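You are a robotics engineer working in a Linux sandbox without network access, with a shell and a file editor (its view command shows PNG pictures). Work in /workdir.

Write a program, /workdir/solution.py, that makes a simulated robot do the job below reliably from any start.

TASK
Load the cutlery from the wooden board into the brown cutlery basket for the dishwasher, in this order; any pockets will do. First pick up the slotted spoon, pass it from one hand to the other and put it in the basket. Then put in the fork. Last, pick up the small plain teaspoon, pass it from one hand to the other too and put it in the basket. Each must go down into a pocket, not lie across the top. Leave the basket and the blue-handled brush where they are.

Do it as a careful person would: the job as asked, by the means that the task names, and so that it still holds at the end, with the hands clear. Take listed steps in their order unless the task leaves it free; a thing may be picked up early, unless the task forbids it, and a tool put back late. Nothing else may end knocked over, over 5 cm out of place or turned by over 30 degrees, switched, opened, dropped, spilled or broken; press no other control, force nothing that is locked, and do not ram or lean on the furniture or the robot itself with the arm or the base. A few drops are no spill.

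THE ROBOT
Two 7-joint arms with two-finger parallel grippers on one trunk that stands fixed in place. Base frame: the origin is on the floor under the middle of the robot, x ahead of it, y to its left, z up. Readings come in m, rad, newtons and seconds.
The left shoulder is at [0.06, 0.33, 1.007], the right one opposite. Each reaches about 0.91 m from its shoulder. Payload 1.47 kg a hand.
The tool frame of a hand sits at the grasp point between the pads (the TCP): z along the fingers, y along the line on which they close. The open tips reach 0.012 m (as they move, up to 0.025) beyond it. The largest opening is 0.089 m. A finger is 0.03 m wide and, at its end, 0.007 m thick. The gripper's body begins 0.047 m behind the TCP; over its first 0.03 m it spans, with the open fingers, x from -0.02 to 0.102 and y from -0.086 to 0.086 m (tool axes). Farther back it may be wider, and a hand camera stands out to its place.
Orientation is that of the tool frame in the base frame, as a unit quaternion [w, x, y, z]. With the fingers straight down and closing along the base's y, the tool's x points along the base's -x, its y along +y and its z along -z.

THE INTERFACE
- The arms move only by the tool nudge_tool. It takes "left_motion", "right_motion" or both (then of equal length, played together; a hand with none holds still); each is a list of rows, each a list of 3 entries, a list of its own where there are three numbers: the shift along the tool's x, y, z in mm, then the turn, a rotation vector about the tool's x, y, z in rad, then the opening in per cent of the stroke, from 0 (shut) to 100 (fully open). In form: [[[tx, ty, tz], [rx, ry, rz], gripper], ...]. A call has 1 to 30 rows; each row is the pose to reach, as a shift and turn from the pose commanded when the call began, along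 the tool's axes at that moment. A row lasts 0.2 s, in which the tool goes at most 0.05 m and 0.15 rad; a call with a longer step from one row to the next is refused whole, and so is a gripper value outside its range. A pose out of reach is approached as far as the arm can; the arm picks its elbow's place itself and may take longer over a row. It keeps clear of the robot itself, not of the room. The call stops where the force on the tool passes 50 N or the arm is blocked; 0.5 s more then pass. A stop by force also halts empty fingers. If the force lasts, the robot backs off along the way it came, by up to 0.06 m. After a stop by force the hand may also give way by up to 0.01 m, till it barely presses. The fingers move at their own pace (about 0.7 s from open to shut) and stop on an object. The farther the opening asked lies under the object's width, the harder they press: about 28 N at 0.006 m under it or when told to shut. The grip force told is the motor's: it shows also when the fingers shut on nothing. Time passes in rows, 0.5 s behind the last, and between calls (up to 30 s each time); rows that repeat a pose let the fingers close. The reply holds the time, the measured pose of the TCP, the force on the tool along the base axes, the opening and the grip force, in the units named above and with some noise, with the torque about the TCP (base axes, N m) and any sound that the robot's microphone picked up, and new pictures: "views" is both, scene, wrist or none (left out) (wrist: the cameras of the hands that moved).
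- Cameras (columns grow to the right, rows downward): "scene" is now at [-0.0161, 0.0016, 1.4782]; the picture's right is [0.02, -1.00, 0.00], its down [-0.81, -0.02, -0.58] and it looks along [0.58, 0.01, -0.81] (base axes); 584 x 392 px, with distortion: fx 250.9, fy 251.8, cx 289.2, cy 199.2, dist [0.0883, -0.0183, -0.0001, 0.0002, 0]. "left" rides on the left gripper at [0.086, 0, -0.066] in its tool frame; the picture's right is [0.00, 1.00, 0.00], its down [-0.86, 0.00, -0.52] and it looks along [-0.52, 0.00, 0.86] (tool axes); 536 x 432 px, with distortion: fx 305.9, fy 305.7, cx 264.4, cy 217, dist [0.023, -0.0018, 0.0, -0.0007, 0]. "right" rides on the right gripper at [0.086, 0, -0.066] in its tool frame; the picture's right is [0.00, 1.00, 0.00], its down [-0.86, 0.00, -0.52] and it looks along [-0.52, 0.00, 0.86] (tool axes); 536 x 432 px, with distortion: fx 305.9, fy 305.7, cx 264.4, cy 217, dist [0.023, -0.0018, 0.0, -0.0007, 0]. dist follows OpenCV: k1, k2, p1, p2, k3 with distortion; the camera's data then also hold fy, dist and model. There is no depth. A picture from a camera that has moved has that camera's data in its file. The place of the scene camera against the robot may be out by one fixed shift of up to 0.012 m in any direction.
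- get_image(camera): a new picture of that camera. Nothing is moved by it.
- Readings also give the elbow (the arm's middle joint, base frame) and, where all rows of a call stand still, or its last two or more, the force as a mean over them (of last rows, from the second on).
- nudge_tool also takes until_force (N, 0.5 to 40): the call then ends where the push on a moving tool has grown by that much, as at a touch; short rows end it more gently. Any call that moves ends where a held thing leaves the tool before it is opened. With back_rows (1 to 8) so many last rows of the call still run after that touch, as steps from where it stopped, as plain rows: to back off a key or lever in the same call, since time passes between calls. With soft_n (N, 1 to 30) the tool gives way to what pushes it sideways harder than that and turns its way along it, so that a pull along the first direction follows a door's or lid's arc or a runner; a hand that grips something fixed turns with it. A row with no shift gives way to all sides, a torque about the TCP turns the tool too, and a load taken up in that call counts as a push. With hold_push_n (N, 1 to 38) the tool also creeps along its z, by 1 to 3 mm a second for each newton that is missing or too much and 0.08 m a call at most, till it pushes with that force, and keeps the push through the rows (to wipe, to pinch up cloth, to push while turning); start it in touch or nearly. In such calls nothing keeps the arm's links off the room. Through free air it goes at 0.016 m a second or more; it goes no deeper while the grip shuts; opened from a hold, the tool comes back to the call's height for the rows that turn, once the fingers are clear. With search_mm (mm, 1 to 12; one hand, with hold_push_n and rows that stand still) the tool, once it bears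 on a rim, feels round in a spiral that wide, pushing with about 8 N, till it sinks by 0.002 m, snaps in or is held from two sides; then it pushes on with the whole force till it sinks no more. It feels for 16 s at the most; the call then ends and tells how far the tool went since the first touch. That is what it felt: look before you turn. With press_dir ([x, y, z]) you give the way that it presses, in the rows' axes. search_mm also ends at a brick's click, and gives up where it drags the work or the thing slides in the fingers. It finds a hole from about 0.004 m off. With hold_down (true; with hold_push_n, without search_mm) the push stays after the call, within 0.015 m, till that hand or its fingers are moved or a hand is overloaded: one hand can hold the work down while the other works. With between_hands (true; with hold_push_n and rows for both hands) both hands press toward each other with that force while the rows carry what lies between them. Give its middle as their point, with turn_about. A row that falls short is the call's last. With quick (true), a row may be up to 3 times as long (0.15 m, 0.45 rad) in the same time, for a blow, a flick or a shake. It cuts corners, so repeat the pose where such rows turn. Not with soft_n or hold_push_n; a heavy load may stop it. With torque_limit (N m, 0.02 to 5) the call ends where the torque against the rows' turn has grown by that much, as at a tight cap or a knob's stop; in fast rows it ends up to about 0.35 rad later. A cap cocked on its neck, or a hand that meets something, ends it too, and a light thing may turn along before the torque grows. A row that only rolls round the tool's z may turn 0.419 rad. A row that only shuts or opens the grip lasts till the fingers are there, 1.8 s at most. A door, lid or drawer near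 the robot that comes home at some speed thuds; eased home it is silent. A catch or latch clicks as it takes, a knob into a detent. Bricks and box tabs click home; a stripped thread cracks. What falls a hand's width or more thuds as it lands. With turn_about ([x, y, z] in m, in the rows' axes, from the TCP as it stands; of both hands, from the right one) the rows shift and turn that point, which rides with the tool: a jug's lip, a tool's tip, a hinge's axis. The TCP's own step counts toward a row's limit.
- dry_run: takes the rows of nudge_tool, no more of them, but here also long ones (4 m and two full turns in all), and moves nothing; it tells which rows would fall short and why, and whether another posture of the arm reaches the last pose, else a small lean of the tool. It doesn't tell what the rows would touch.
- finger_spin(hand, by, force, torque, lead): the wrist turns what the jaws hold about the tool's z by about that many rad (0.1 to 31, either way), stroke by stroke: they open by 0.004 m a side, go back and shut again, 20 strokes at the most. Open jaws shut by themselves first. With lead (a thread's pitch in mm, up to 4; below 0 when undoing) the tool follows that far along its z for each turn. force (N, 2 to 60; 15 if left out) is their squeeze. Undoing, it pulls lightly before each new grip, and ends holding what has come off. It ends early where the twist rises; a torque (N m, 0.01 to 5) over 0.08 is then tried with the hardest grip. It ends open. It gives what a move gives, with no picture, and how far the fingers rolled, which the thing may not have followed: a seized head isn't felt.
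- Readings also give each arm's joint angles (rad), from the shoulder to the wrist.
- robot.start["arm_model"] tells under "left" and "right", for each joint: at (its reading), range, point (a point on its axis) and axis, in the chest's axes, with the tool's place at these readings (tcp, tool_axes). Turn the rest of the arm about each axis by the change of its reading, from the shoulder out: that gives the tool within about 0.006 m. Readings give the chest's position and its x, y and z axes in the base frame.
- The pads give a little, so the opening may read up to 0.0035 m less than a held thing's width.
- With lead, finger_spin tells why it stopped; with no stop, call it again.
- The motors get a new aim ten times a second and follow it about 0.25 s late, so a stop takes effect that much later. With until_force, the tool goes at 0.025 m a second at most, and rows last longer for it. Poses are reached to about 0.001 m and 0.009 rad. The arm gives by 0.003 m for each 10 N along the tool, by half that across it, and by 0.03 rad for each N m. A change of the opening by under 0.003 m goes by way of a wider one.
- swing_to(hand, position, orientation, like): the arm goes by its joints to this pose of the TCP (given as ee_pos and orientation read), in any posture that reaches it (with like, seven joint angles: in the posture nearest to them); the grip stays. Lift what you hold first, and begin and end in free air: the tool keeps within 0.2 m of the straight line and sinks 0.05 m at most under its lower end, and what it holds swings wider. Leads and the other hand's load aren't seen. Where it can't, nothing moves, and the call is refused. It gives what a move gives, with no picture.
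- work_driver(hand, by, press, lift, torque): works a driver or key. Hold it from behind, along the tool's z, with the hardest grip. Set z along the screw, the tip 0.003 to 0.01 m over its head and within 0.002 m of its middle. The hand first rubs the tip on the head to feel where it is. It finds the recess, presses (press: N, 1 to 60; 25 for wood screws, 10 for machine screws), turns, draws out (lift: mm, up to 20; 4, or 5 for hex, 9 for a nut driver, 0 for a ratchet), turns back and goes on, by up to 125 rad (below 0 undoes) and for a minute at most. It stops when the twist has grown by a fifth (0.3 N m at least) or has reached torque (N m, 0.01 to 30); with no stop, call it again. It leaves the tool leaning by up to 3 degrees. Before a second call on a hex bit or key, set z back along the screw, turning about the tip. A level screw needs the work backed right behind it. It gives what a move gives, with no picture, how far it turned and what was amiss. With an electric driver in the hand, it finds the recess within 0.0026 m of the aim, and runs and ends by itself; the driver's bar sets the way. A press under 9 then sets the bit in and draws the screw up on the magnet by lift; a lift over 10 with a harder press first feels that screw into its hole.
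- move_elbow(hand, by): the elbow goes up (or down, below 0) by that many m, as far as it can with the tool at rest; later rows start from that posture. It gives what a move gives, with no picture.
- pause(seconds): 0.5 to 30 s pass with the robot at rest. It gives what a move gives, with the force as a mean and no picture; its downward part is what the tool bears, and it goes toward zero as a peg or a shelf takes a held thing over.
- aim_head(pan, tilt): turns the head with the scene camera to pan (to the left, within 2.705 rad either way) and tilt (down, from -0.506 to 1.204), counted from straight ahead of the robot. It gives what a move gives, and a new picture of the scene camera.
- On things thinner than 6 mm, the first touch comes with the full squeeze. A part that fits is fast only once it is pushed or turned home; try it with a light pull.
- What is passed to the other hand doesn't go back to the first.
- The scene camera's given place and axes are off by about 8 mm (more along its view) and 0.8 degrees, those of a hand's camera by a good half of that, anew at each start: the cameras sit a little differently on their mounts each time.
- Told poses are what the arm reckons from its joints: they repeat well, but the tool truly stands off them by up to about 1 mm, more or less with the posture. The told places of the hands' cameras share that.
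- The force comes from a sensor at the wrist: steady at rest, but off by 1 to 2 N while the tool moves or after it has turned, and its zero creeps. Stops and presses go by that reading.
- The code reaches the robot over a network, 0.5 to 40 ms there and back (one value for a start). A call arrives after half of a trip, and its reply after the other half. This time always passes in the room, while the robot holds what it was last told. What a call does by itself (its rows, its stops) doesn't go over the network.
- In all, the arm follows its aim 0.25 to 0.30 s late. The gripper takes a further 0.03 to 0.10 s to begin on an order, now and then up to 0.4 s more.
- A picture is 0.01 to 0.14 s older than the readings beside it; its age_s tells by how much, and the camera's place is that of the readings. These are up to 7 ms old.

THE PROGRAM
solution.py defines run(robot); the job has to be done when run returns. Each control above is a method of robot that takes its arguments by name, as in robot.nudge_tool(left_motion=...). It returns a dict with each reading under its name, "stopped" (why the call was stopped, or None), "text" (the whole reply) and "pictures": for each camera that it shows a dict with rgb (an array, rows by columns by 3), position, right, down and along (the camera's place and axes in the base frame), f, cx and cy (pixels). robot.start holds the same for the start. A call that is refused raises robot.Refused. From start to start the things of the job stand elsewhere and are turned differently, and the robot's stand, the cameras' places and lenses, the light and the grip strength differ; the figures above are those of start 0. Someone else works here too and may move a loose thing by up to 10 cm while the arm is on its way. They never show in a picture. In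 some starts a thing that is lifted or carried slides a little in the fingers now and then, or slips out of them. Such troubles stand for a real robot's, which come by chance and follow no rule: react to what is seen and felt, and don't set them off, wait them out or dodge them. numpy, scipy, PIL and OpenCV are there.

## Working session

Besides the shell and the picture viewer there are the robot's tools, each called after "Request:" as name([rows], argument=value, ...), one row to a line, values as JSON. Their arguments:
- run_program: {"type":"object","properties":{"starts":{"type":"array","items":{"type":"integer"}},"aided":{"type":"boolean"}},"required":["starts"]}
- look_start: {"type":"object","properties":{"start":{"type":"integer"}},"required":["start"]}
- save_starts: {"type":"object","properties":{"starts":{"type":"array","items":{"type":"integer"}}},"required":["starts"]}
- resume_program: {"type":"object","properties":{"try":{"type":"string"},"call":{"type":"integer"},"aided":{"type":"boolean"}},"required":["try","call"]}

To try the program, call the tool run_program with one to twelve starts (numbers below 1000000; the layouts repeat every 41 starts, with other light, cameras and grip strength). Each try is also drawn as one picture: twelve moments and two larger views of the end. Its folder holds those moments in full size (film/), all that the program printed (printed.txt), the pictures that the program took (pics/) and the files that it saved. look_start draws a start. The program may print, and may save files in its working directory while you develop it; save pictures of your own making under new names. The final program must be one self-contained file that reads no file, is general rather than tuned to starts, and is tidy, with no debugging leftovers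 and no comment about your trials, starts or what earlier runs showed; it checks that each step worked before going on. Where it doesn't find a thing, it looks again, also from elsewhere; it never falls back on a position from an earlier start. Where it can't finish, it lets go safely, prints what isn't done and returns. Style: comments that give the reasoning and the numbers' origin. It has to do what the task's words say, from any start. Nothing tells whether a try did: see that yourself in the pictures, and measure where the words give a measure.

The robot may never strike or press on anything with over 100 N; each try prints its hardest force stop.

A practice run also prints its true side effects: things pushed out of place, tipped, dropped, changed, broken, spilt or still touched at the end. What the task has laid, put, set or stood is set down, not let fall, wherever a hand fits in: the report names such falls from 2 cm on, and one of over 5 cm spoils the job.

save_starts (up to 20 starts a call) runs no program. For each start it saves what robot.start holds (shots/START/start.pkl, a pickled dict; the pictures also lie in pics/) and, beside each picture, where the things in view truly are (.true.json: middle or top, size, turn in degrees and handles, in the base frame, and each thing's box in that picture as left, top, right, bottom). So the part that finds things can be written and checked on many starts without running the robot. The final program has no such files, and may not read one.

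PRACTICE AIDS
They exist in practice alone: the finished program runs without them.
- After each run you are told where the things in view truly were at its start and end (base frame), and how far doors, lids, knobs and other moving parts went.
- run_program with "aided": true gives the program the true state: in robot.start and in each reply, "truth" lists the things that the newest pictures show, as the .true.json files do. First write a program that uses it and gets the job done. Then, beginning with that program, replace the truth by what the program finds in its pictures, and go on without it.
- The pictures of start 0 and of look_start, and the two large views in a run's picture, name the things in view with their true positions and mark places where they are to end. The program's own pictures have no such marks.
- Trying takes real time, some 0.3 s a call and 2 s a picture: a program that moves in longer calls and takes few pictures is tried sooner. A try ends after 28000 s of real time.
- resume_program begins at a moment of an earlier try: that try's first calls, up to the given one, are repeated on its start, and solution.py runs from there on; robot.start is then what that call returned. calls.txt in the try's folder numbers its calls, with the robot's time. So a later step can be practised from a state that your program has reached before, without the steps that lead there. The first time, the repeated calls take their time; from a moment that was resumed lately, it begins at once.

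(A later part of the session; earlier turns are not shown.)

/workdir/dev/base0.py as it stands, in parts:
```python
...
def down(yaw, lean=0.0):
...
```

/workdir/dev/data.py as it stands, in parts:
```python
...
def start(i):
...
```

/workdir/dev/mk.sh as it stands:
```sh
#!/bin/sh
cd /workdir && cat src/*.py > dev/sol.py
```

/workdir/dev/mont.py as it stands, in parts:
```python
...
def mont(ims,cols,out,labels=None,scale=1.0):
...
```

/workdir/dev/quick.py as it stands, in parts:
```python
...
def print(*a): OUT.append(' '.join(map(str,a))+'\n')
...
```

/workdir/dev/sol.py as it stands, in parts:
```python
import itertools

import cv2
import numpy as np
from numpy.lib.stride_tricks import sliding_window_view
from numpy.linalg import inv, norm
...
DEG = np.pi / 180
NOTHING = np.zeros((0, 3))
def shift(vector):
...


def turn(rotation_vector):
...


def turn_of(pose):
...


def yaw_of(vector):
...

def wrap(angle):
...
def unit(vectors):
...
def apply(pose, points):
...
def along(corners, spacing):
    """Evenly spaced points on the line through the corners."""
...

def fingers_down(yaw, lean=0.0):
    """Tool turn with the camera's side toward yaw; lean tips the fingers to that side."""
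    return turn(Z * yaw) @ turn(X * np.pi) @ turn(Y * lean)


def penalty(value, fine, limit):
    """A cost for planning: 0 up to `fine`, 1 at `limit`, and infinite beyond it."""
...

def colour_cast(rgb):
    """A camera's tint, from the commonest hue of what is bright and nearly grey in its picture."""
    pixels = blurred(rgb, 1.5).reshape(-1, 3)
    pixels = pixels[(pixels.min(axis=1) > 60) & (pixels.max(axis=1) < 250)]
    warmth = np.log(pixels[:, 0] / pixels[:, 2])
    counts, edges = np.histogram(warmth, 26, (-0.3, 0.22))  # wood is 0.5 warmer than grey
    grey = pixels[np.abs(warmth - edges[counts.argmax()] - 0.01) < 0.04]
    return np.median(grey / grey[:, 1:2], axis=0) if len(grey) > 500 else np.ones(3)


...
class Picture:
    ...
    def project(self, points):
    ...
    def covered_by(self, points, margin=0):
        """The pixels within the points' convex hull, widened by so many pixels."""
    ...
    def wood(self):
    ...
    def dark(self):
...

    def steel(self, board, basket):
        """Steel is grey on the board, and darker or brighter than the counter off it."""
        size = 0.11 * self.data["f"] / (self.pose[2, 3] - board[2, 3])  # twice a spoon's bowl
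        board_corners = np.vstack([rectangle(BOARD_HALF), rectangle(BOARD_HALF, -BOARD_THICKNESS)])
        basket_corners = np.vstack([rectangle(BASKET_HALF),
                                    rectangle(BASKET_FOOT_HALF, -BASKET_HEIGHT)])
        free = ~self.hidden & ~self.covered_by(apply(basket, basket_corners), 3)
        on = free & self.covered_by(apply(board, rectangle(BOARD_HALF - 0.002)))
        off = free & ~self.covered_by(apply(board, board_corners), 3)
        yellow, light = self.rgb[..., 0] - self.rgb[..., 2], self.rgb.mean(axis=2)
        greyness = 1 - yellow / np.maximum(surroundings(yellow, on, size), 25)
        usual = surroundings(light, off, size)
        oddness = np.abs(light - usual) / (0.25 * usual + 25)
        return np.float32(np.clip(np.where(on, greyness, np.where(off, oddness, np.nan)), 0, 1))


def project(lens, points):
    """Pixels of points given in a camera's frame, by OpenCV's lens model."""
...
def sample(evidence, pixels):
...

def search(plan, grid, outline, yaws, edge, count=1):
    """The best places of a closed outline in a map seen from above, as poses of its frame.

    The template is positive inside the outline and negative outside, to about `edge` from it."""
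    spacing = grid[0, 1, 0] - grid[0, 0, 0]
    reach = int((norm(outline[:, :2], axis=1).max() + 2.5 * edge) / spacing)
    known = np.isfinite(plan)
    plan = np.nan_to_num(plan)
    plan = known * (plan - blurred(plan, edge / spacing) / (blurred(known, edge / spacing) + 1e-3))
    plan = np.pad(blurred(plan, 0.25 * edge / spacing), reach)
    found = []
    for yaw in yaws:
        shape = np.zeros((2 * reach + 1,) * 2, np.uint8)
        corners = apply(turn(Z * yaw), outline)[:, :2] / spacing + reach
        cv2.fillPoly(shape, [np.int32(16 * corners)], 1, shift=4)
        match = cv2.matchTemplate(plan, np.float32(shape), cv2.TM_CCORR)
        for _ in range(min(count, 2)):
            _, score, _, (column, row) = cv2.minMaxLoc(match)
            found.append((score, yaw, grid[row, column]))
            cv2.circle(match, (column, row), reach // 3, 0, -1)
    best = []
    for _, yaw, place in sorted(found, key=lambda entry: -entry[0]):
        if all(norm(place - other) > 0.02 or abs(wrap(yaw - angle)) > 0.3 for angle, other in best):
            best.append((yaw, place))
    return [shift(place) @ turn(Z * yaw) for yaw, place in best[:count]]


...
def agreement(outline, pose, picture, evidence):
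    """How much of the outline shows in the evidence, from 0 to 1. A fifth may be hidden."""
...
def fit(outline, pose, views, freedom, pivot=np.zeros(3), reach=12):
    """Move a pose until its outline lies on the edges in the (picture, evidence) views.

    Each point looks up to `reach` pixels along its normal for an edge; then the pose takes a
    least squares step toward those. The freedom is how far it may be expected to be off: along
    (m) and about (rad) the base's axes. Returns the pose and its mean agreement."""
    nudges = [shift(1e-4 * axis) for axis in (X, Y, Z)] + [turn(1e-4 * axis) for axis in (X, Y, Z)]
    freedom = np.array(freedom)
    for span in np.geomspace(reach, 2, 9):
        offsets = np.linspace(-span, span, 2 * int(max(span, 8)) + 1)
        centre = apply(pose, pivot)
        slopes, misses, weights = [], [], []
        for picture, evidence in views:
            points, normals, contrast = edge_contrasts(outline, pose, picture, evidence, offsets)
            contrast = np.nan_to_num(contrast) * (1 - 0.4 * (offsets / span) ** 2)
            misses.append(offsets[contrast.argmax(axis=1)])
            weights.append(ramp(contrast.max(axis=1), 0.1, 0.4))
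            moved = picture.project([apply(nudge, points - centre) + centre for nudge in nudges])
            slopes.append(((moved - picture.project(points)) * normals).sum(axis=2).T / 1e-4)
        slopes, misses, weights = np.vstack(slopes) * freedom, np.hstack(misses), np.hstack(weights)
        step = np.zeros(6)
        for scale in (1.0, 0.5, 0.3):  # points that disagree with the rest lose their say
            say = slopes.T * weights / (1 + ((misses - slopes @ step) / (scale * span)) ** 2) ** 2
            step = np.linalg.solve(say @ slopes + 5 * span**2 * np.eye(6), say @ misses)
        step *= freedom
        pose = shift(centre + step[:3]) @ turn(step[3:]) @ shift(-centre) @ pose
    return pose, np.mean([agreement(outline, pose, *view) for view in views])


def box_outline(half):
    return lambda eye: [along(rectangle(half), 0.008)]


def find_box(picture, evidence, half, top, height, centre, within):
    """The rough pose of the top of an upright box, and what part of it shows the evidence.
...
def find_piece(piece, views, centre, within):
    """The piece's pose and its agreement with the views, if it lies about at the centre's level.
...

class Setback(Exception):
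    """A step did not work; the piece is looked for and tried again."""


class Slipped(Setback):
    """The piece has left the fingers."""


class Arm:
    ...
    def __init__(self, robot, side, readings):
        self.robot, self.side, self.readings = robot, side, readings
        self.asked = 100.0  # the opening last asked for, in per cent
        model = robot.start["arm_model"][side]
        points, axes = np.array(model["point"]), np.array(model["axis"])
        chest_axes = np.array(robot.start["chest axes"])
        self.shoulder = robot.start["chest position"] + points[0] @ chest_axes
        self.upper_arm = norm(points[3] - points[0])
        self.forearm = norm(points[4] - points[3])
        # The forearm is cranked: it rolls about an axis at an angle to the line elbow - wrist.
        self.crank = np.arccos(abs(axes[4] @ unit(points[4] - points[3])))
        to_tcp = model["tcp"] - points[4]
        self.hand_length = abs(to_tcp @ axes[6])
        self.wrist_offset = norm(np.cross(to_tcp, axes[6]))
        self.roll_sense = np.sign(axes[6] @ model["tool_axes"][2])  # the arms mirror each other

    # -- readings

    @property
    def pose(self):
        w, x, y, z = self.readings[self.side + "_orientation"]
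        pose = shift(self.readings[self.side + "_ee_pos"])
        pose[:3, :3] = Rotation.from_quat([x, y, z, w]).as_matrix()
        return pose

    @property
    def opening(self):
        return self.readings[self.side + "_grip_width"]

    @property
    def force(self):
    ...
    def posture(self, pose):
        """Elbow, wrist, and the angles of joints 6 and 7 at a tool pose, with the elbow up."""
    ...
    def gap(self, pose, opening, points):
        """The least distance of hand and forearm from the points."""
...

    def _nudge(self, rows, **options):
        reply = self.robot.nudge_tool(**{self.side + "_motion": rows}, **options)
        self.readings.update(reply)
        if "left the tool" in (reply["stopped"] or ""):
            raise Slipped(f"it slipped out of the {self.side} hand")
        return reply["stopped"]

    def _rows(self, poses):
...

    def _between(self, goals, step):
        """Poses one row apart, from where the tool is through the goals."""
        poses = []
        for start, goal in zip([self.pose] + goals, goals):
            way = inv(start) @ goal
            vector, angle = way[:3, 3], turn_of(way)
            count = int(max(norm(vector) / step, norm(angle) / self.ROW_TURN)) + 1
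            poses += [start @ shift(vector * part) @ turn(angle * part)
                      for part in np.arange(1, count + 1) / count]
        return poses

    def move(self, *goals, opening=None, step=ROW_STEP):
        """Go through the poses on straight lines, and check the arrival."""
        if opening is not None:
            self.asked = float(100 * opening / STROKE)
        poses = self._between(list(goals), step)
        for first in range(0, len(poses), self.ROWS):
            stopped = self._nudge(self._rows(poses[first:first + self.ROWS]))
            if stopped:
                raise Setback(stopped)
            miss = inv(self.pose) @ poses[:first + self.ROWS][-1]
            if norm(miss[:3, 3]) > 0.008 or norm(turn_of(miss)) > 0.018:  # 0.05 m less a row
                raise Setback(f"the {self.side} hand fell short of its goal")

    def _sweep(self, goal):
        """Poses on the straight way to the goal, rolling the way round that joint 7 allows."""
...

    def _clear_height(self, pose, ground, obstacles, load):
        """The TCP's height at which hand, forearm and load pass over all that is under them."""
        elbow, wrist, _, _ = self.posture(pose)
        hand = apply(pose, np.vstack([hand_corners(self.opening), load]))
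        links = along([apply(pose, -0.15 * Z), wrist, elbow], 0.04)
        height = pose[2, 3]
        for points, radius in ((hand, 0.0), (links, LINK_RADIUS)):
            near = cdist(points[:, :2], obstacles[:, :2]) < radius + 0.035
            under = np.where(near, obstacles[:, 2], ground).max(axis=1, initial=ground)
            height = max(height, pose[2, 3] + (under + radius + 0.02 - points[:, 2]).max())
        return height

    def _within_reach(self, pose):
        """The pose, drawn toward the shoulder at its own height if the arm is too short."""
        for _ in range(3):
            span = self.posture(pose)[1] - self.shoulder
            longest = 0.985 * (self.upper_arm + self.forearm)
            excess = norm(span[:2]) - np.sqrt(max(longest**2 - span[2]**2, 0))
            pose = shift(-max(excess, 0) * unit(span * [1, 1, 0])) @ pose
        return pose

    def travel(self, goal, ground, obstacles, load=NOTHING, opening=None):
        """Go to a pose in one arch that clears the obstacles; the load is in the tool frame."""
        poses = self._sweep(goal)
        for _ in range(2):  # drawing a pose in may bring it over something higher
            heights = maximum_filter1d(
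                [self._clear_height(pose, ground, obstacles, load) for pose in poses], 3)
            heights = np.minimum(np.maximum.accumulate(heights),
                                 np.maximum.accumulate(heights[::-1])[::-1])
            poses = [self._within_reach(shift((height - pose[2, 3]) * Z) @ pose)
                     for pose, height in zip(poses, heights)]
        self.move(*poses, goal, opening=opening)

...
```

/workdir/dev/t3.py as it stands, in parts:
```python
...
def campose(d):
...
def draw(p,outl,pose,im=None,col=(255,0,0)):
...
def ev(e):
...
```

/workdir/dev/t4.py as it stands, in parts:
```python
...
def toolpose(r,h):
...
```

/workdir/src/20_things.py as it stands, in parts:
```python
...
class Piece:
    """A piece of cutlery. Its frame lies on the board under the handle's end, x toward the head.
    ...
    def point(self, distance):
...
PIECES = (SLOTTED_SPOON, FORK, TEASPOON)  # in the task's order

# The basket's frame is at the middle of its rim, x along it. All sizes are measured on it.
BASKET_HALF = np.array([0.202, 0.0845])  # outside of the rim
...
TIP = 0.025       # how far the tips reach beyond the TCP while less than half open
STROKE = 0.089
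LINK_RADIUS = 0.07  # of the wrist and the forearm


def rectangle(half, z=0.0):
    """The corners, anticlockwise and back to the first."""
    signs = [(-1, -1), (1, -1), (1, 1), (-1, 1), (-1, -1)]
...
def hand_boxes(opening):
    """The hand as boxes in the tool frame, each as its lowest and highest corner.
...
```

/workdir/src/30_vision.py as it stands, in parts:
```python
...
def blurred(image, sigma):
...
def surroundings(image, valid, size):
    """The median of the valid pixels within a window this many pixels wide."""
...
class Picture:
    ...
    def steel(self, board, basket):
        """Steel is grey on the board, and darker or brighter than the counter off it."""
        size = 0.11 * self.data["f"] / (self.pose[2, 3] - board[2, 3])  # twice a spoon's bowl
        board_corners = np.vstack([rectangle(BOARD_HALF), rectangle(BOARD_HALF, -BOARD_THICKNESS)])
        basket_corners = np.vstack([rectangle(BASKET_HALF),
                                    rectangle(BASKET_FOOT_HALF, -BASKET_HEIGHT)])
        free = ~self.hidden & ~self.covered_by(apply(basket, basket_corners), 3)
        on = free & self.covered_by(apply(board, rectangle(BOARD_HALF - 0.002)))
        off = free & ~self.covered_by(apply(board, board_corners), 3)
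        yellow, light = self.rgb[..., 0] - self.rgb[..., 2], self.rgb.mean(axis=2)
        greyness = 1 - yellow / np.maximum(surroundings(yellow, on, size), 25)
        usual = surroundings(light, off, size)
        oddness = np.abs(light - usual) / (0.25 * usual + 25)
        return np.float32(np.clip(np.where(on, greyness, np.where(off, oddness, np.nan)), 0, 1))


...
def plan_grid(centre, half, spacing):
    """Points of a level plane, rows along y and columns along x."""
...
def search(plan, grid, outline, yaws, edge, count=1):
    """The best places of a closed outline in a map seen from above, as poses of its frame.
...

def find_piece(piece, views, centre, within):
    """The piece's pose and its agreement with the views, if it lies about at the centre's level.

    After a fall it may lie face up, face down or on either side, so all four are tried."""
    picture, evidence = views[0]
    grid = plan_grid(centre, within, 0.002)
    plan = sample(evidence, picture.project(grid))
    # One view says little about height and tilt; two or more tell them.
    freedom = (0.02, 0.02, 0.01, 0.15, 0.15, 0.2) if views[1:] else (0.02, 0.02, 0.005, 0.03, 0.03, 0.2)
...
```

```bash
cd /workdir/dev && cat > t5.py <<'E'
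from t4 import *
import sys
def hide(p,tool,op):
    for box in hand_boxes(op)[:5]:
        p.hidden|=p.covered_by(apply(tool,list(itertools.product(*box.T))),2)
ims=[];k=0
for i in range(20):
    s,T=start(i)
    B=shift([*T['large wooden board']['centre'][:2],0.88])@turn(Z*np.pi/2); K=shift([*T['cutlery basket']['centre'][:2],1.001])@turn(Z*(T['cutlery basket']['yaw']+90)*DEG)
    for h in('left','right'):
        d=s['pictures'][h]; tool=toolpose(s,h); C=inv(tool)@campose(d)
        p=Picture(d,C,np.ones(3)); P,sc=fit(finger_outline,np.eye(4),[(p,p.dark())],(0.01,0.01,0.01,0.003,0.003,0.003),reach=40)
        if sc<0.6: continue
        p=Picture(d,tool@inv(P)@C,colour_cast(d['rgb'])); hide(p,tool,STROKE)
        e=p.steel(B,K); im=ev(e); line=''; n=0
        for pc in PIECES:
            t=T[pc.name]; tr=shift([*t['centre'][:2],0.88])@turn(Z*t['yaw']*DEG)@shift(-X*pc.length/2)
            vis=np.isfinite(sample(e,p.project(apply(tr,pc.points))[None])).mean()
            t0=time.time(); P2,a=find_piece(pc,[(p,e)],B[:3,3]+0.008*Z,0.35)
            err=apply(inv(tr)@P2,pc.middle)-pc.middle
            line+=f" | {pc.name[:4]} v{vis:.1f} a{a:.2f}/{agreement(pc.outline,tr,p,e):.2f} {np.round(err*1000).astype(int)} {np.round(turn_of(inv(tr)@P2)/DEG).astype(int)}"
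            draw(p,pc.outline,P2,im,(0,0,255)); n+=vis>0.9
        print(i,h[0],f"{sc:.2f}",line,round(time.time()-t0,1))
        if n>=2: ims.append(im)
mont(ims[:12],4,'../tmp/m.png',scale=0.8)
E
python3 t5.py
```

```text
0 l 0.88  | slot v0.0 a0.71/0.00 [-75  76   1] [-88 -20  20] | fork v1.0 a0.93/0.28 [2 4 0] [0 0 0] | teas v0.0 a0.81/0.00 [-120  223   -3] [0 0 4] 0.4
0 r 0.85  | slot v1.0 a0.97/0.95 [-1  3  0] [0 0 0] | fork v0.9 a0.92/0.87 [-4  1 -1] [-180   -1    0] | teas v1.0 a0.95/0.77 [ 5  3 -3] [0 0 1] 0.4
1 l 0.90  | slot v0.4 a0.87/0.43 [  98 -196    1] [ -18  118 -118] | fork v1.0 a0.98/0.97 [ 2  0 -2] [0 0 0] | teas v0.0 a0.91/0.00 [-108  259   -3] [ 0  0 26] 0.4
1 r 0.86  | slot v1.0 a0.96/0.96 [-1  0  2] [0 1 0] | fork v1.0 a0.99/1.00 [ 3 -2  0] [0 0 0] | teas v1.0 a0.98/0.99 [ 5  0 -3] [180  -3   0] 0.4
2 l 0.81  | slot v0.3 a0.75/0.25 [167 -31   1] [ 0  0 54] | fork v0.9 a0.93/0.84 [-4 -4 -1] [ 0  0 -1] | teas v0.1 a0.93/0.09 [-143  241   -3] [179  22   0] 0.4
2 r 1.00  | slot v1.0 a0.95/0.94 [3 2 1] [0 0 1] | fork v0.8 a0.93/0.92 [-2  1  0] [0 0 0] | teas v1.0 a0.98/0.95 [ 2  1 -3] [0 0 0] 0.4
3 l 1.00  | slot v1.0 a0.94/0.89 [4 2 1] [0 0 0] | fork v0.8 a0.97/0.88 [-13   0  -1] [180  -3   0] | teas v0.1 a0.78/0.11 [ 13 260  -2] [ 0  0 -7] 0.4
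3 r 0.84  | slot v1.0 a0.99/0.99 [0 0 2] [0 1 1] | fork v1.0 a0.99/1.00 [3 0 0] [0 0 0] | teas v1.0 a1.00/1.00 [ 4 -1 -2] [0 0 0] 0.4
4 l 0.96  | slot v0.8 a1.00/0.96 [-2 -3  0] [0 0 0] | fork v1.0 a0.97/0.92 [-1  4  0] [ 0  0 -1] | teas v0.9 a0.94/0.72 [-53 194  -3] [ 18 179   0] 0.4
4 r 1.00  | slot v1.0 a0.98/0.97 [-1  1  0] [0 0 0] | fork v1.0 a0.91/0.92 [ 1 -1  0] [ 0  0 -1] | teas v1.0 a0.96/0.95 [ 3  1 -3] [0 0 1] 0.4
5 l 0.87  | slot v0.9 a0.89/0.94 [3 0 2] [0 1 0] | fork v1.0 a0.96/0.95 [0 1 0] [0 0 0] | teas v0.3 a0.88/0.27 [-60 230  -3] [ 84 159   0] 0.4
5 r 1.00  | slot v1.0 a0.96/0.95 [3 1 2] [0 0 0] | fork v0.9 a0.77/0.94 [-172   31   -1] [-164  -73    0] | teas v1.0 a0.99/0.99 [ 2  0 -3] [0 0 0] 0.4
6 l 0.71  | slot v0.6 a0.69/0.69 [ 139 -143    1] [-65 -75  75] | fork v1.0 a0.98/0.98 [-1  2  0] [ 0  0 -1] | teas v0.7 a0.94/0.58 [-69 232  -3] [   0    0 -153] 0.4
6 r 0.96  | slot v1.0 a1.00/1.00 [2 1 1] [0 0 1] | fork v1.0 a0.98/0.96 [-3 -1  0] [0 0 0] | teas v1.0 a1.00/0.99 [ 1  1 -2] [0 0 0] 0.4
7 l 0.79  | slot v1.0 a0.99/0.99 [-1 -2  2] [0 0 0] | fork v1.0 a0.93/0.91 [-2 -1 -1] [0 0 1] | teas v1.0 a0.94/0.93 [ 5  0 -3] [0 0 1] 0.4
7 r 0.99  | slot v1.0 a1.00/0.99 [2 1 2] [0 0 0] | fork v1.0 a0.99/0.99 [ 1  1 -1] [0 0 0] | teas v1.0 a0.98/0.96 [-18 235  -3] [  6 180   0] 0.4
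8 l 0.86  | slot v0.9 a1.00/0.98 [ 0 -3  1] [0 0 1] | fork v1.0 a0.97/0.93 [-3  3 -1] [0 0 0] | teas v0.3 a0.95/0.25 [-21 252  -3] [ 42 175   0] 0.4
8 r 1.00  | slot v0.9 a0.99/0.99 [ 0 -1  1] [0 0 0] | fork v0.2 a0.93/0.13 [-122  226    0] [  40 -175    0] | teas v1.0 a0.98/0.98 [ 6 -2 -2] [0 0 0] 0.4
9 l 0.82  | slot v0.5 a0.87/0.52 [ 108 -144    1] [ 64 -77 -77] | fork v1.0 a0.99/1.00 [-3 -1 -1] [0 0 0] | teas v0.6 a0.94/0.63 [-168  218   -3] [ 0  0 92] 0.4
9 r 1.00  | slot v1.0 a0.98/0.98 [1 0 2] [0 0 0] | fork v0.9 a0.98/0.98 [0 0 0] [0 0 1] | teas v1.0 a0.98/0.99 [ 3  0 -2] [0 0 0] 0.4
10 l 0.92  | slot v0.9 a0.95/0.94 [0 1 0] [0 0 1] | fork v1.0 a0.97/0.97 [-1  1  0] [0 0 0] | teas v0.6 a0.94/0.67 [ 49 221  -3] [   0    0 -163] 0.4
10 r 1.00  | slot v1.0 a1.00/0.97 [-3 -2  0] [0 0 0] | fork v1.0 a0.96/0.89 [ 3  3 -1] [0 0 0] | teas v1.0 a0.99/0.94 [-1 -2 -3] [180  -2   0] 0.4
11 l 0.89  | slot v1.0 a0.92/0.90 [ 1  1 -1] [0 1 0] | fork v1.0 a0.99/0.95 [-1 -2  0] [0 0 0] | teas v0.3 a0.92/0.24 [-124  226   -3] [  0   0 146] 0.4
11 r 0.93  | slot v1.0 a1.00/1.00 [-2  0  1] [0 0 0] | fork v1.0 a0.95/0.93 [-2  0  0] [0 0 1] | teas v1.0 a0.97/0.97 [ 6 -1 -3] [0 0 1] 0.4
12 l 0.81  | slot v1.0 a0.97/0.97 [3 1 2] [ 0  0 -1] | fork v1.0 a0.96/0.94 [-2  0 -1] [0 0 0] | teas v1.0 a0.92/0.92 [ 2 -3 -3] [0 0 0] 0.4
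12 r 0.99  | slot v1.0 a0.95/0.95 [2 1 2] [0 0 0] | fork v1.0 a0.94/0.93 [-1  0  0] [0 0 0] | teas v1.0 a0.94/0.93 [ 3  0 -2] [0 0 1] 0.4
13 l 0.77  | slot v0.2 a0.74/0.26 [  40 -199    1] [50 92 93] | fork v1.0 a0.98/0.97 [-8  1 -1] [-180    0    0] | teas v0.4 a0.91/0.49 [-94 251  -3] [-176   39    0] 0.4
13 r 1.00  | slot v1.0 a0.99/0.97 [ 4 -3  1] [0 0 0] | fork v1.0 a0.93/0.90 [-2 -1 -1] [0 0 0] | teas v1.0 a0.99/0.98 [ 0  0 -3] [0 0 0] 0.4
14 l 0.77  | slot v0.9 a0.96/0.96 [3 0 1] [ 0  0 -1] | fork v1.0 a0.97/0.97 [ 202 -171   -1] [  0   0 167] | teas v0.0 a0.83/0.00 [-274  -38   -3] [129 126   0] 0.4
14 r 1.00  | slot v1.0 a0.99/0.98 [ 3 -2  2] [0 1 0] | fork v1.0 a0.95/0.94 [-1  1 -1] [0 0 1] | teas v1.0 a0.98/0.93 [ 2  2 -3] [180   0   0] 0.4
15 l 0.72  | slot v1.0 a0.98/0.86 [-2 -4  1] [0 1 0] | fork v1.0 a0.61/0.64 [  95 -115   -1] [180  10   0] | teas v1.0 a0.95/0.94 [-2 -1 -3] [0 0 0] 0.4
15 r 1.00  | slot v1.0 a0.99/0.99 [-1 -1  1] [0 0 0] | fork v1.0 a0.99/0.98 [-1  0 -1] [0 0 0] | teas v1.0 a0.97/0.96 [ 1  0 -2] [0 0 1] 0.4
16 l 0.81  | slot v1.0 a0.96/0.92 [ 4 -4  2] [0 0 0] | fork v1.0 a0.98/0.99 [ 2  0 -1] [0 0 0] | teas v0.8 a0.93/0.76 [-115  181   -3] [ 0  0 94] 0.4
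16 r 1.00  | slot v1.0 a0.97/0.97 [ 0 -1  2] [0 1 1] | fork v1.0 a0.96/0.92 [ 1 -3 -1] [0 0 0] | teas v1.0 a0.97/0.96 [ 4  1 -2] [0 0 0] 0.4
17 l 0.99  | slot v0.8 a0.99/0.89 [2 2 0] [0 0 0] | fork v0.9 a1.00/0.99 [-2 -2  0] [0 0 0] | teas v0.8 a0.98/0.69 [-139  272   -3] [  7 180   0] 0.4
18 l 0.74  | slot v0.9 a0.98/0.97 [4 0 1] [ 0  0 -1] | fork v0.9 a0.99/0.97 [-1 -2 -1] [0 0 0] | teas v1.0 a0.97/0.97 [ 1 -4 -3] [0 0 0] 0.4
18 r 0.90  | slot v1.0 a0.97/0.94 [2 4 2] [0 1 0] | fork v0.9 a0.96/0.83 [ 0 -3 -1] [0 0 0] | teas v1.0 a0.99/0.94 [ 0 -4 -2] [0 0 0] 0.4
19 l 0.62  | slot v0.5 a0.80/0.55 [-59 -78   0] [-87  28 -28] | fork v1.0 a0.98/0.94 [-5 -2  0] [0 0 0] | teas v0.9 a0.96/0.89 [-31 225  -3] [ -3 180   0] 0.4
19 r 0.96  | slot v1.0 a0.97/0.95 [4 0 2] [ 0  0 -2] | fork v1.0 a0.95/0.91 [ 0  2 -1] [0 0 0] | teas v1.0 a0.95/0.93 [-33 217  -3] [  3 180   0] 0.4
```

View /workdir/tmp/m.png

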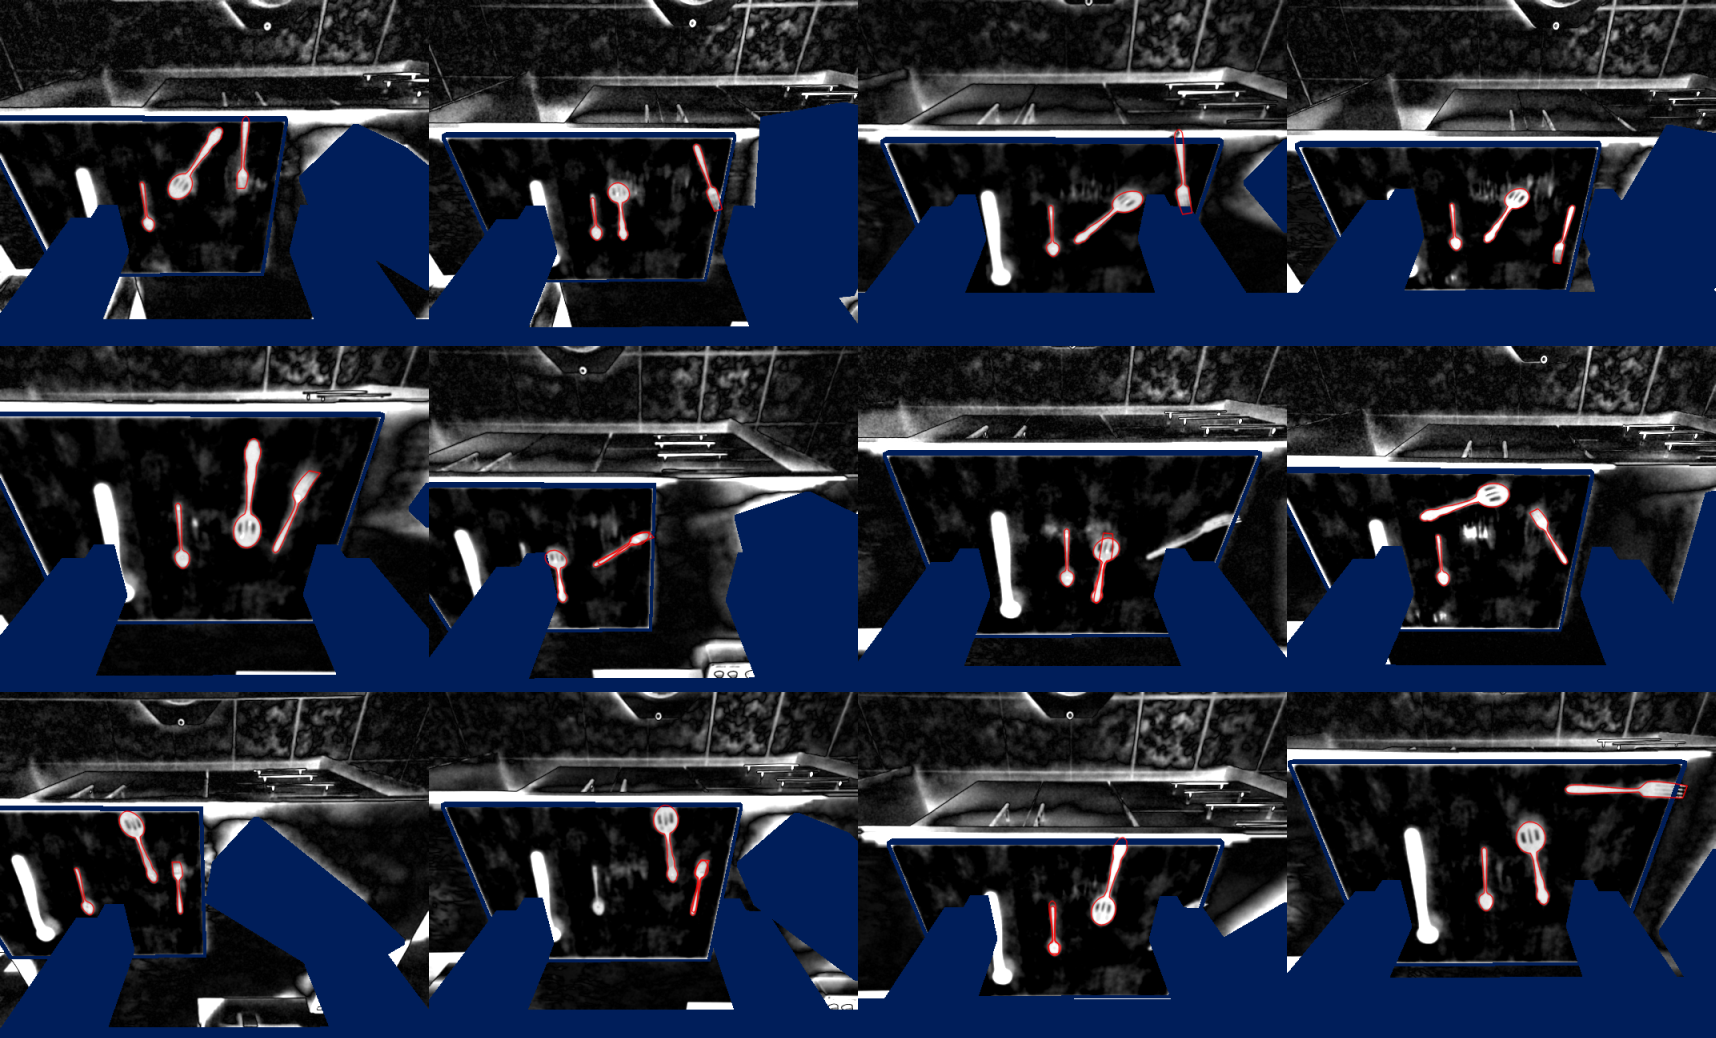

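```bash
cd /workdir && python3 - <<'E'
p='src/30_vision.py'; s=open(p).read()
s=s.replace('''        usual = surroundings(light, off, size)
''','''        usual = surroundings(light, off, size)
        off &= usual > 90  # the counter reads 110 and more even in shadow, the floor under 75
''')
a=s.index('def find_piece')
s=s[:a]+'''def likeness(piece, pose, picture, evidence):
    """The correlation of the piece's silhouette with the evidence up to 2 cm around it."""
    eye = apply(inv(pose), picture.pose[:3, 3])
    pixels = picture.project(apply(pose, piece.outline(eye)[0]))
    corners = [np.int32(16 * pixels)]
    shape = cv2.fillPoly(np.zeros(evidence.shape, np.uint8), corners, 1, shift=4)
    band = int(0.04 * picture.data["f"] / norm(eye - piece.middle))
    near = np.isfinite(evidence) & (cv2.polylines(shape.copy(), corners, True, 1, band, shift=4) > 0)
    shown = np.isfinite(sample(evidence, pixels[None])).mean()
    if shown < 0.3:
        return 0.0
    return np.corrcoef(blurred(shape, 1)[near], evidence[near])[0, 1] * min(shown / 0.75, 1)


def find_piece(piece, views, centre, within):
    """Poses that the piece may have if it lies about at the centre's level, with their likeness.

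    After a fall it may lie face up, face down or on either side, so all four are tried."""
    picture, evidence = views[0]
    grid = plan_grid(centre, within, 0.002)
    plan = sample(evidence, picture.project(grid))
    # One view says little about height and tilt; two or more tell them.
    freedom = (0.02, 0.02, 0.01, 0.15, 0.15, 0.2) if views[1:] else (0.02, 0.02, 0.005, 0.03, 0.03, 0.2)
    for rolls in ((0, np.pi), (np.pi / 2,), (-np.pi / 2,)):
        rests = [turn(X * roll) @ shift(-piece.middle) for roll in rolls]
        outline = apply(rests[0], piece.outline(apply(inv(rests[0]), 10 * Z))[0])
        places = search(plan, grid, outline, np.arange(0, 360, 5) * DEG, 0.008, 3 * len(rolls))
        for place, rest in itertools.product(places, rests):
            pose, _ = fit(piece.outline, place @ rest, views, freedom, piece.middle)
            yield np.mean([likeness(piece, pose, *view) for view in views]), piece, pose
'''
open(p,'w').write(s)
E
cd dev && ./mk.sh && cat > t5.py <<'E'
from t4 import *
import sys
def hide(p,tool,op):
    for box in hand_boxes(op)[:4]:
        p.hidden|=p.covered_by(apply(tool,list(itertools.product(*box.T))),2)
if __name__=='__main__':
 for i in range(20):
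    s,T=start(i)
    B=shift([*T['large wooden board']['centre'][:2],0.88])@turn(Z*np.pi/2); K=shift([*T['cutlery basket']['centre'][:2],1.001])@turn(Z*(T['cutlery basket']['yaw']+90)*DEG)
    for h in('right',):
        d=s['pictures'][h]; tool=toolpose(s,h); C=inv(tool)@campose(d)
        p=Picture(d,C,np.ones(3)); P,sc=fit(finger_outline,np.eye(4),[(p,p.dark())],(0.01,0.01,0.01,0.003,0.003,0.003),reach=40)
        if sc<0.6: continue
        p=Picture(d,tool@inv(P)@C,colour_cast(d['rgb'])); hide(p,tool,STROKE)
        e=p.steel(B,K); line=''
        for pc in PIECES:
            t=T[pc.name]; tr=shift([*t['centre'][:2],0.88])@turn(Z*t['yaw']*DEG)@shift(-X*pc.length/2)
            vis=np.isfinite(sample(e,p.project(apply(tr,pc.points))[None])).mean()
            t0=time.time(); F=list(find_piece(pc,[(p,e)],B[:3,3]+0.008*Z,0.35))
            good=flip=other=junk=0
            for a,_,P2 in F:
                m=apply(P2,pc.middle)
                if norm(m-apply(tr,pc.middle))<0.03:
                    if norm(turn_of(inv(tr)@P2))<0.3: good=max(good,a)
                    else: flip=max(flip,a)
                elif any(norm(m-T[q.name]['centre'])<0.04 for q in PIECES): other=max(other,a)
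                else: junk=max(junk,a)
            line+=f" | {pc.name[:4]} v{vis:.1f} good {good:.2f} flip {flip:.2f} oth {other:.2f} junk {junk:.2f}"
        print(i,h[0],line,round(time.time()-t0,1))
E
python3 t5.py
```

```text
0 r  | slot v1.0 good 0.95 flip 0.87 oth 0.82 junk 0.72 | fork v0.9 good 0.91 flip 0.91 oth 0.85 junk 0.62 | teas v1.0 good 0.94 flip 0.91 oth 0.83 junk 0.57 0.6
1 r  | slot v1.0 good 0.92 flip 0.88 oth 0.81 junk 0.00 | fork v1.0 good 0.93 flip 0.91 oth 0.87 junk 0.33 | teas v1.0 good 0.96 flip 0.94 oth 0.80 junk 0.61 0.5
2 r  | slot v1.0 good 0.95 flip 0.89 oth 0.87 junk 0.68 | fork v0.7 good 0.97 flip 0.92 oth 0.89 junk 0.55 | teas v1.0 good 0.94 flip 0.92 oth 0.91 junk 0.46 0.5
3 r  | slot v1.0 good 0.93 flip 0.87 oth 0.94 junk 0.00 | fork v1.0 good 0.96 flip 0.86 oth 0.87 junk 0.36 | teas v1.0 good 0.96 flip 0.91 oth 0.84 junk 0.00 0.5
4 r  | slot v1.0 good 0.96 flip 0.88 oth 0.85 junk 0.52 | fork v1.0 good 0.92 flip 0.84 oth 0.86 junk 0.00 | teas v1.0 good 0.95 flip 0.92 oth 0.83 junk 0.57 0.5
5 r  | slot v1.0 good 0.92 flip 0.86 oth 0.00 junk 0.71 | fork v0.9 good 0.00 flip 0.00 oth 0.73 junk 0.61 | teas v1.0 good 0.93 flip 0.91 oth 0.77 junk 0.54 0.5
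6 r  | slot v1.0 good 0.96 flip 0.92 oth 0.82 junk 0.56 | fork v1.0 good 0.94 flip 0.87 oth 0.84 junk 0.60 | teas v1.0 good 0.96 flip 0.91 oth 0.89 junk 0.00 0.5
7 r  | slot v1.0 good 0.96 flip 0.94 oth 0.91 junk 0.71 | fork v1.0 good 0.96 flip 0.89 oth 0.85 junk 0.64 | teas v1.0 good 0.96 flip 0.94 oth 0.91 junk 0.55 0.5
8 r  | slot v0.9 good 0.96 flip 0.83 oth 0.79 junk 0.75 | fork v0.2 good 0.00 flip 0.00 oth 0.90 junk 0.29 | teas v1.0 good 0.95 flip 0.91 oth 0.65 junk 0.62 0.4
9 r  | slot v1.0 good 0.93 flip 0.91 oth 0.85 junk 0.70 | fork v0.9 good 0.94 flip 0.93 oth 0.75 junk 0.60 | teas v1.0 good 0.96 flip 0.94 oth 0.82 junk 0.54 0.4
10 r  | slot v1.0 good 0.96 flip 0.91 oth 0.80 junk 0.58 | fork v1.0 good 0.95 flip 0.88 oth 0.84 junk 0.58 | teas v1.0 good 0.95 flip 0.93 oth 0.91 junk 0.54 0.5
11 r  | slot v1.0 good 0.93 flip 0.81 oth 0.83 junk 0.65 | fork v1.0 good 0.91 flip 0.83 oth 0.87 junk 0.65 | teas v1.0 good 0.96 flip 0.94 oth 0.84 junk 0.66 0.4
12 r  | slot v1.0 good 0.93 flip 0.91 oth 0.82 junk 0.68 | fork v1.0 good 0.90 flip 0.79 oth 0.72 junk 0.57 | teas v1.0 good 0.94 flip 0.93 oth 0.77 junk 0.52 0.4
13 r  | slot v1.0 good 0.93 flip 0.88 oth 0.83 junk 0.62 | fork v1.0 good 0.91 flip 0.84 oth 0.88 junk 0.00 | teas v1.0 good 0.95 flip 0.93 oth 0.78 junk 0.00 0.4
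14 r  | slot v1.0 good 0.94 flip 0.88 oth 0.78 junk 0.69 | fork v1.0 good 0.94 flip 0.89 oth 0.90 junk 0.60 | teas v1.0 good 0.96 flip 0.94 oth 0.83 junk 0.53 0.4
15 r  | slot v1.0 good 0.94 flip 0.92 oth 0.85 junk 0.68 | fork v1.0 good 0.94 flip 0.82 oth 0.86 junk 0.61 | teas v1.0 good 0.95 flip 0.94 oth 0.81 junk 0.52 0.4
16 r  | slot v1.0 good 0.94 flip 0.94 oth 0.87 junk 0.72 | fork v1.0 good 0.93 flip 0.90 oth 0.76 junk 0.59 | teas v1.0 good 0.95 flip 0.93 oth 0.77 junk 0.54 0.4
18 r  | slot v1.0 good 0.93 flip 0.91 oth 0.91 junk 0.00 | fork v0.9 good 0.92 flip 0.81 oth 0.86 junk 0.00 | teas v1.0 good 0.96 flip 0.93 oth 0.84 junk 0.00 0.5
19 r  | slot v1.0 good 0.93 flip 0.90 oth 0.83 junk 0.00 | fork v1.0 good 0.92 flip 0.86 oth 0.84 junk 0.00 | teas v1.0 good 0.95 flip 0.93 oth 0.88 junk 0.61 0.4
```

```bash
cd /workdir && python3 - <<'E'
p='src/10_geometry.py'; s=open(p).read()
s=s.replace('''import itertools

import cv2''','''import itertools
from collections import namedtuple
from contextlib import suppress

import cv2''')
s=s.replace('''def fingers_down(yaw, lean=0.0):
    """Tool turn with the camera's side toward yaw; lean tips the fingers to that side."""
    return turn(Z * yaw) @ turn(X * np.pi) @ turn(Y * lean)
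''','''def degrees(*values):
    return np.array(values) * DEG


def fingers_down(yaw, lean=0.0, cant=0.0):
    """The tool's turn with the camera's side toward yaw. A lean tips the fingers to that side,
    a cant tips them along the line on which they close."""
    return turn(Z * yaw) @ turn(X * (np.pi + cant)) @ turn(Y * lean)
''')
open(p,'w').write(s)

p='src/20_things.py'; s=open(p).read()
a=s.index("# The basket's frame")
s=s[:a]+'''
class Box:
    """An upright box that may taper. Its frame is at the middle of its top, x along its length."""

    def __init__(self, half, foot_half, height):
        self.half, self.foot_half, self.height = np.array(half), np.array(foot_half), height
        self.corners = np.vstack([rectangle(half)[:4], rectangle(foot_half, -height)[:4]])

    def outline(self, eye):
        """Its outline, anticlockwise as seen from a point of its own frame above it."""
        rays = self.corners - eye
        order = cv2.convexHull(np.float32(rays[:, :2] / -rays[:, 2:]), returnPoints=False)[:, 0]
        return [along(self.corners[[*order, order[0]]], 0.006)]


def rectangle(half, z=0.0):
    """The corners, anticlockwise and back to the first."""
    signs = [(-1, -1), (1, -1), (1, 1), (-1, 1), (-1, -1)]
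    return np.array([[sx * half[0], sy * half[1], z] for sx, sy in signs])


# All these sizes are measured on the things themselves.
BOARD = Box((0.287, 0.2245), (0.287, 0.2245), 0.012)
BASKET = Box((0.202, 0.0845), (0.192, 0.073), 0.133)
POCKETS = [np.array([x, y, 0]) for x in (-0.144, -0.049, 0.049, 0.144) for y in (-0.037, 0.037)]
POCKET_HALF = np.array([0.045, 0.035])  # free from the rim down to the floor
POCKET_DEPTH = 0.127
BRUSH_HEIGHT = 0.04

# What a hand can meet of the basket: its outer walls, and the tops of the rim and the dividers.
BASKET_POINTS = np.vstack([along(line, 0.012) for line in [
    *(rectangle(BASKET.half - 0.003, -depth) for depth in (0.025, 0.05, 0.075, 0.1)),
    rectangle(BASKET.half), rectangle(BASKET.half - 0.007),
    [(-0.192, 0, -0.006), (0.192, 0, -0.006)],
    *([(x, -0.073, -0.006), (x, 0.073, -0.006)] for x in (-0.098, 0.0, 0.098))]])

STROKE = 0.089
PAD_HALF = 0.015    # half a finger's width, along the tool's x
LINK_RADIUS = 0.07  # of the wrist and the forearm, with 1 cm to spare
EMPTY = 0.0012      # the thinnest hold reads 2.7 mm, and fingers shut on nothing read 0


def tip_reach(opening):
    """How far the tips reach beyond the TCP: the fingers swing on links 55 mm long."""
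    return np.sqrt(0.055**2 - (opening / 2 - 0.009) ** 2) - 0.0297


def hand_boxes(opening):
    """The hand as boxes in the tool frame, each as its lowest and highest corner.

    From the gripper's data, and from the hand's outline as the other hand's camera shows it."""
    half, tip = opening / 2, tip_reach(opening)
    return np.array([
        ((-PAD_HALF, half, tip - 0.025), (PAD_HALF, half + 0.007, tip)),             # finger tips
        ((-PAD_HALF, -half - 0.007, tip - 0.025), (PAD_HALF, -half, tip)),
        ((-PAD_HALF, half, tip - 0.055), (PAD_HALF, half + 0.016, tip - 0.018)),     # fingers
        ((-PAD_HALF, -half - 0.016, tip - 0.055), (PAD_HALF, -half, tip - 0.018)),
        ((-0.012, half, -0.08), (0.012, half + 0.052, tip - 0.05)),                  # links
        ((-0.012, -half - 0.052, -0.08), (0.012, -half, tip - 0.05)),
        ((-0.028, -0.053, -0.08), (0.028, 0.053, -0.043)),                           # palm
        ((-0.04, -0.053, -0.29), (0.04, 0.053, -0.08)),                              # body, wrist
        ((-0.06, -0.02, -0.12), (-0.03, 0.02, -0.078)),                              # box behind
        ((0.03, -0.018, -0.125), (0.108, 0.018, -0.06))])                            # camera


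def box_points(boxes, count=2):
    """Points that fill the boxes, so many to an edge: 2 gives the corners."""
    parts = np.array(list(itertools.product(np.linspace(0, 1, count), repeat=3)))
    return (boxes[:, :1] + parts * (boxes[:, 1:] - boxes[:, :1])).reshape(-1, 3)


def gap_to_boxes(boxes, points):
    outside = np.maximum(boxes[:, None, 0] - points, points - boxes[:, None, 1])
    return norm(np.maximum(outside, 0), axis=2).min()


def gap_to_line(start, end, points):
    way = end - start
    part = np.clip((points - start) @ way / (way @ way), 0, 1)
    return norm(points - start - part[:, None] * way, axis=1).min()


class Counter:
    """What the robot knows of the things on the counter."""

    def __init__(self, board, basket):
        self.board, self.basket = board, basket  # their poses
        self.brush = NOTHING                     # points over it
        self.lying = {}                          # the pose of each piece that was seen lying
        self.loaded = {}                         # the pocket of each piece in the basket

    @property
    def level(self):
        return self.board[2, 3]

    def ground(self, points):
        """The height of what is under the points: the board, or the counter if all are off it."""
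        local = apply(inv(self.board), points)[..., :2]
        on_board = (np.abs(local) < BOARD.half + 0.003).all(axis=-1).any()
        return self.level - (0 if on_board else BOARD.height)

    def from_basket(self, points):
        """The level vectors to the points from the nearest place of the basket."""
        local = apply(inv(self.basket), points)[..., :2]
        return (local - np.clip(local, -BASKET.half, BASKET.half)) @ self.basket[:3, :2].T

    def obstacles(self, but=None):
        """Points on all that the hands must keep off."""
        points = [apply(self.basket, BASKET_POINTS), self.brush]
        points += [apply(pose, piece.points) for piece, pose in self.lying.items() if piece != but]
        for piece, pocket in self.loaded.items():  # it may stand upright or lean out any way
            for spread, part in ((0.4, 1.0), (1.0, 1.0), (1.4, 0.7)):
                ring = rectangle(spread * POCKET_HALF, part * (piece.length - POCKET_DEPTH))
                points.append(apply(self.basket, POCKETS[pocket] + along(ring, 0.012)))
        return np.vstack(points)


'''
open(p,'w').write(s)

p='src/30_vision.py'; s=open(p).read()
s=s.replace('''def colour_cast(rgb):
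    """A camera's tint, from the commonest hue of what is bright and nearly grey in its picture."""''','''def colour_cast(rgb, known):
    """A camera's tint, from the commonest hue of what is bright and nearly grey in its picture.

    With hardly any grey in view, the tint known so far stands."""''')
s=s.replace("if len(grey) > 500 else np.ones(3)","if len(grey) > 0.05 * rgb[..., 0].size else known")
a=s.index('    def steel('); b=s.index('        yellow, light =')
s=s[:a]+'''    def steel(self, counter):
        """Steel is grey on the board, and darker or brighter than the counter off it."""
        size = 0.11 * self.data["f"] / (self.pose[2, 3] - counter.level)  # twice a spoon's bowl
        free = (self.blue() < 0.3) & ~self.covered_by(apply(counter.basket, BASKET.corners), 3)
        on = free & self.covered_by(apply(counter.board, rectangle(BOARD.half - 0.002)))
        off = free & ~self.covered_by(apply(counter.board, BOARD.corners), 3)
'''+s[b:]
s=s.replace('''    freedom = np.array(freedom)
    for span''','''    freedom, gone = np.array(freedom), np.zeros(6)
    for span''')
s=s.replace('''            step = np.linalg.solve(say @ slopes + 5 * span**2 * np.eye(6), say @ misses)
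        step *= freedom
''','''            # Some 20 neighbouring points err together, so the first guess weighs as 20 of them.
            step = np.linalg.solve(say @ slopes + (20 + 4 * span**2) * np.eye(6),
                                   say @ misses - 20 * gone)
        gone += step
        step *= freedom
''')
a=s.index('def box_outline'); b=s.index('def likeness')
s=s[:a]+'''def find_box(box, picture, evidence, centre, within, unsure):
    """The pose of a box near the centre, whose height is `unsure` by so much, and its agreement.

    A place is within the box only if it shows so at both the top's and the foot's height."""
    grid = plan_grid(centre, within, 0.008)
    plan = np.minimum(*(sample(evidence, picture.project(grid - drop * Z))
                        for drop in (0, box.height)))
    guesses = search(plan, grid, rectangle(box.foot_half), degrees(*range(0, 180, 3)),
                     box.half.min(), 3)
    return max((fit(box.outline, guess, [(picture, evidence)], (0.05, 0.05, unsure, 0, 0, 0.2),
                    reach=30) for guess in guesses), key=lambda entry: entry[1])


'''+s[b:]
a=s.index('def find_piece')
s=s[:a]+'''def piece_guesses(piece, views, centre, within):
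    """Poses that the piece may have near the centre, as (likeness, piece, pose).

    After a fall it may lie face up, face down or on either side, so all four are tried."""
    picture, evidence = views[0]
    grid = plan_grid(centre, within, 0.002)
    plan = sample(evidence, picture.project(grid))
    tilt = 0.15 if len(views) > 1 else 0.03  # one view cannot tell how it is tilted
    for rolls in ((0, np.pi), (np.pi / 2,), (-np.pi / 2,)):
        rests = [turn(X * roll) @ shift(-piece.middle) for roll in rolls]
        outline = apply(rests[0], piece.outline(apply(inv(rests[0]), 10 * Z))[0])
        places = search(plan, grid, outline, degrees(*range(0, 360, 5)), 0.008, 3)
        for place, rest in itertools.product(places, rests):
            pose, _ = fit(piece.outline, place @ rest, views, (0.02, 0.02, 0.007, tilt, tilt, 0.2),
                          piece.middle)
            yield np.mean([likeness(piece, pose, *view) for view in views]), piece, pose


def find_pieces(pieces, views, centre, within):
    """The poses of those of the pieces that the views show.

    The pieces are much alike, so the best match of all goes first and uses up its pixels."""
    found = {}
    while len(found) < len(pieces):
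        score, piece, pose = max((guess for other in pieces if other not in found
                                  for guess in piece_guesses(other, views, centre, within)),
                                 key=lambda guess: guess[0])
        if score < 0.7:
            break
        found[piece] = pose
        for picture, evidence in views:
            evidence[picture.covered_by(apply(pose, piece.points), 3)] = np.nan
    return found


def told_pose(data):
    pose = shift(data["position"])
    axes = np.column_stack([data["right"], data["down"], data["along"]])
    pose[:3, :3] = Rotation.from_matrix(axes).as_matrix()
    return pose


class HandCamera:
    """The camera on a hand. It sits up to 1 cm off its told place, more than a grip forgives,
    so it finds its true place from where it sees the hand's own open fingers."""

    def __init__(self, arm):
        self.arm = arm
        self.lens = self._shoot()
        self.told_mount = self.mount = inv(arm.pose) @ told_pose(self.lens)
        self.cast = colour_cast(self.lens["rgb"], np.ones(3))
        self.trust = 0.0  # how well the fingers' outline agreed when the mount was found

    def _shoot(self):
        return self.arm.robot.get_image(camera=self.arm.side)["pictures"][self.arm.side]

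    def _calibrate(self, data):
        picture = Picture(data, self.told_mount, self.cast)
        tool, trust = fit(finger_outline, np.eye(4), [(picture, picture.dark())],
                          (0.01, 0.01, 0.01, 0, 0, 0), reach=40)
        if trust > max(self.trust, 0.6):  # a false fit reaches about 0.35
            self.mount, self.trust = inv(tool) @ self.told_mount, trust

    def blind(self, opening):
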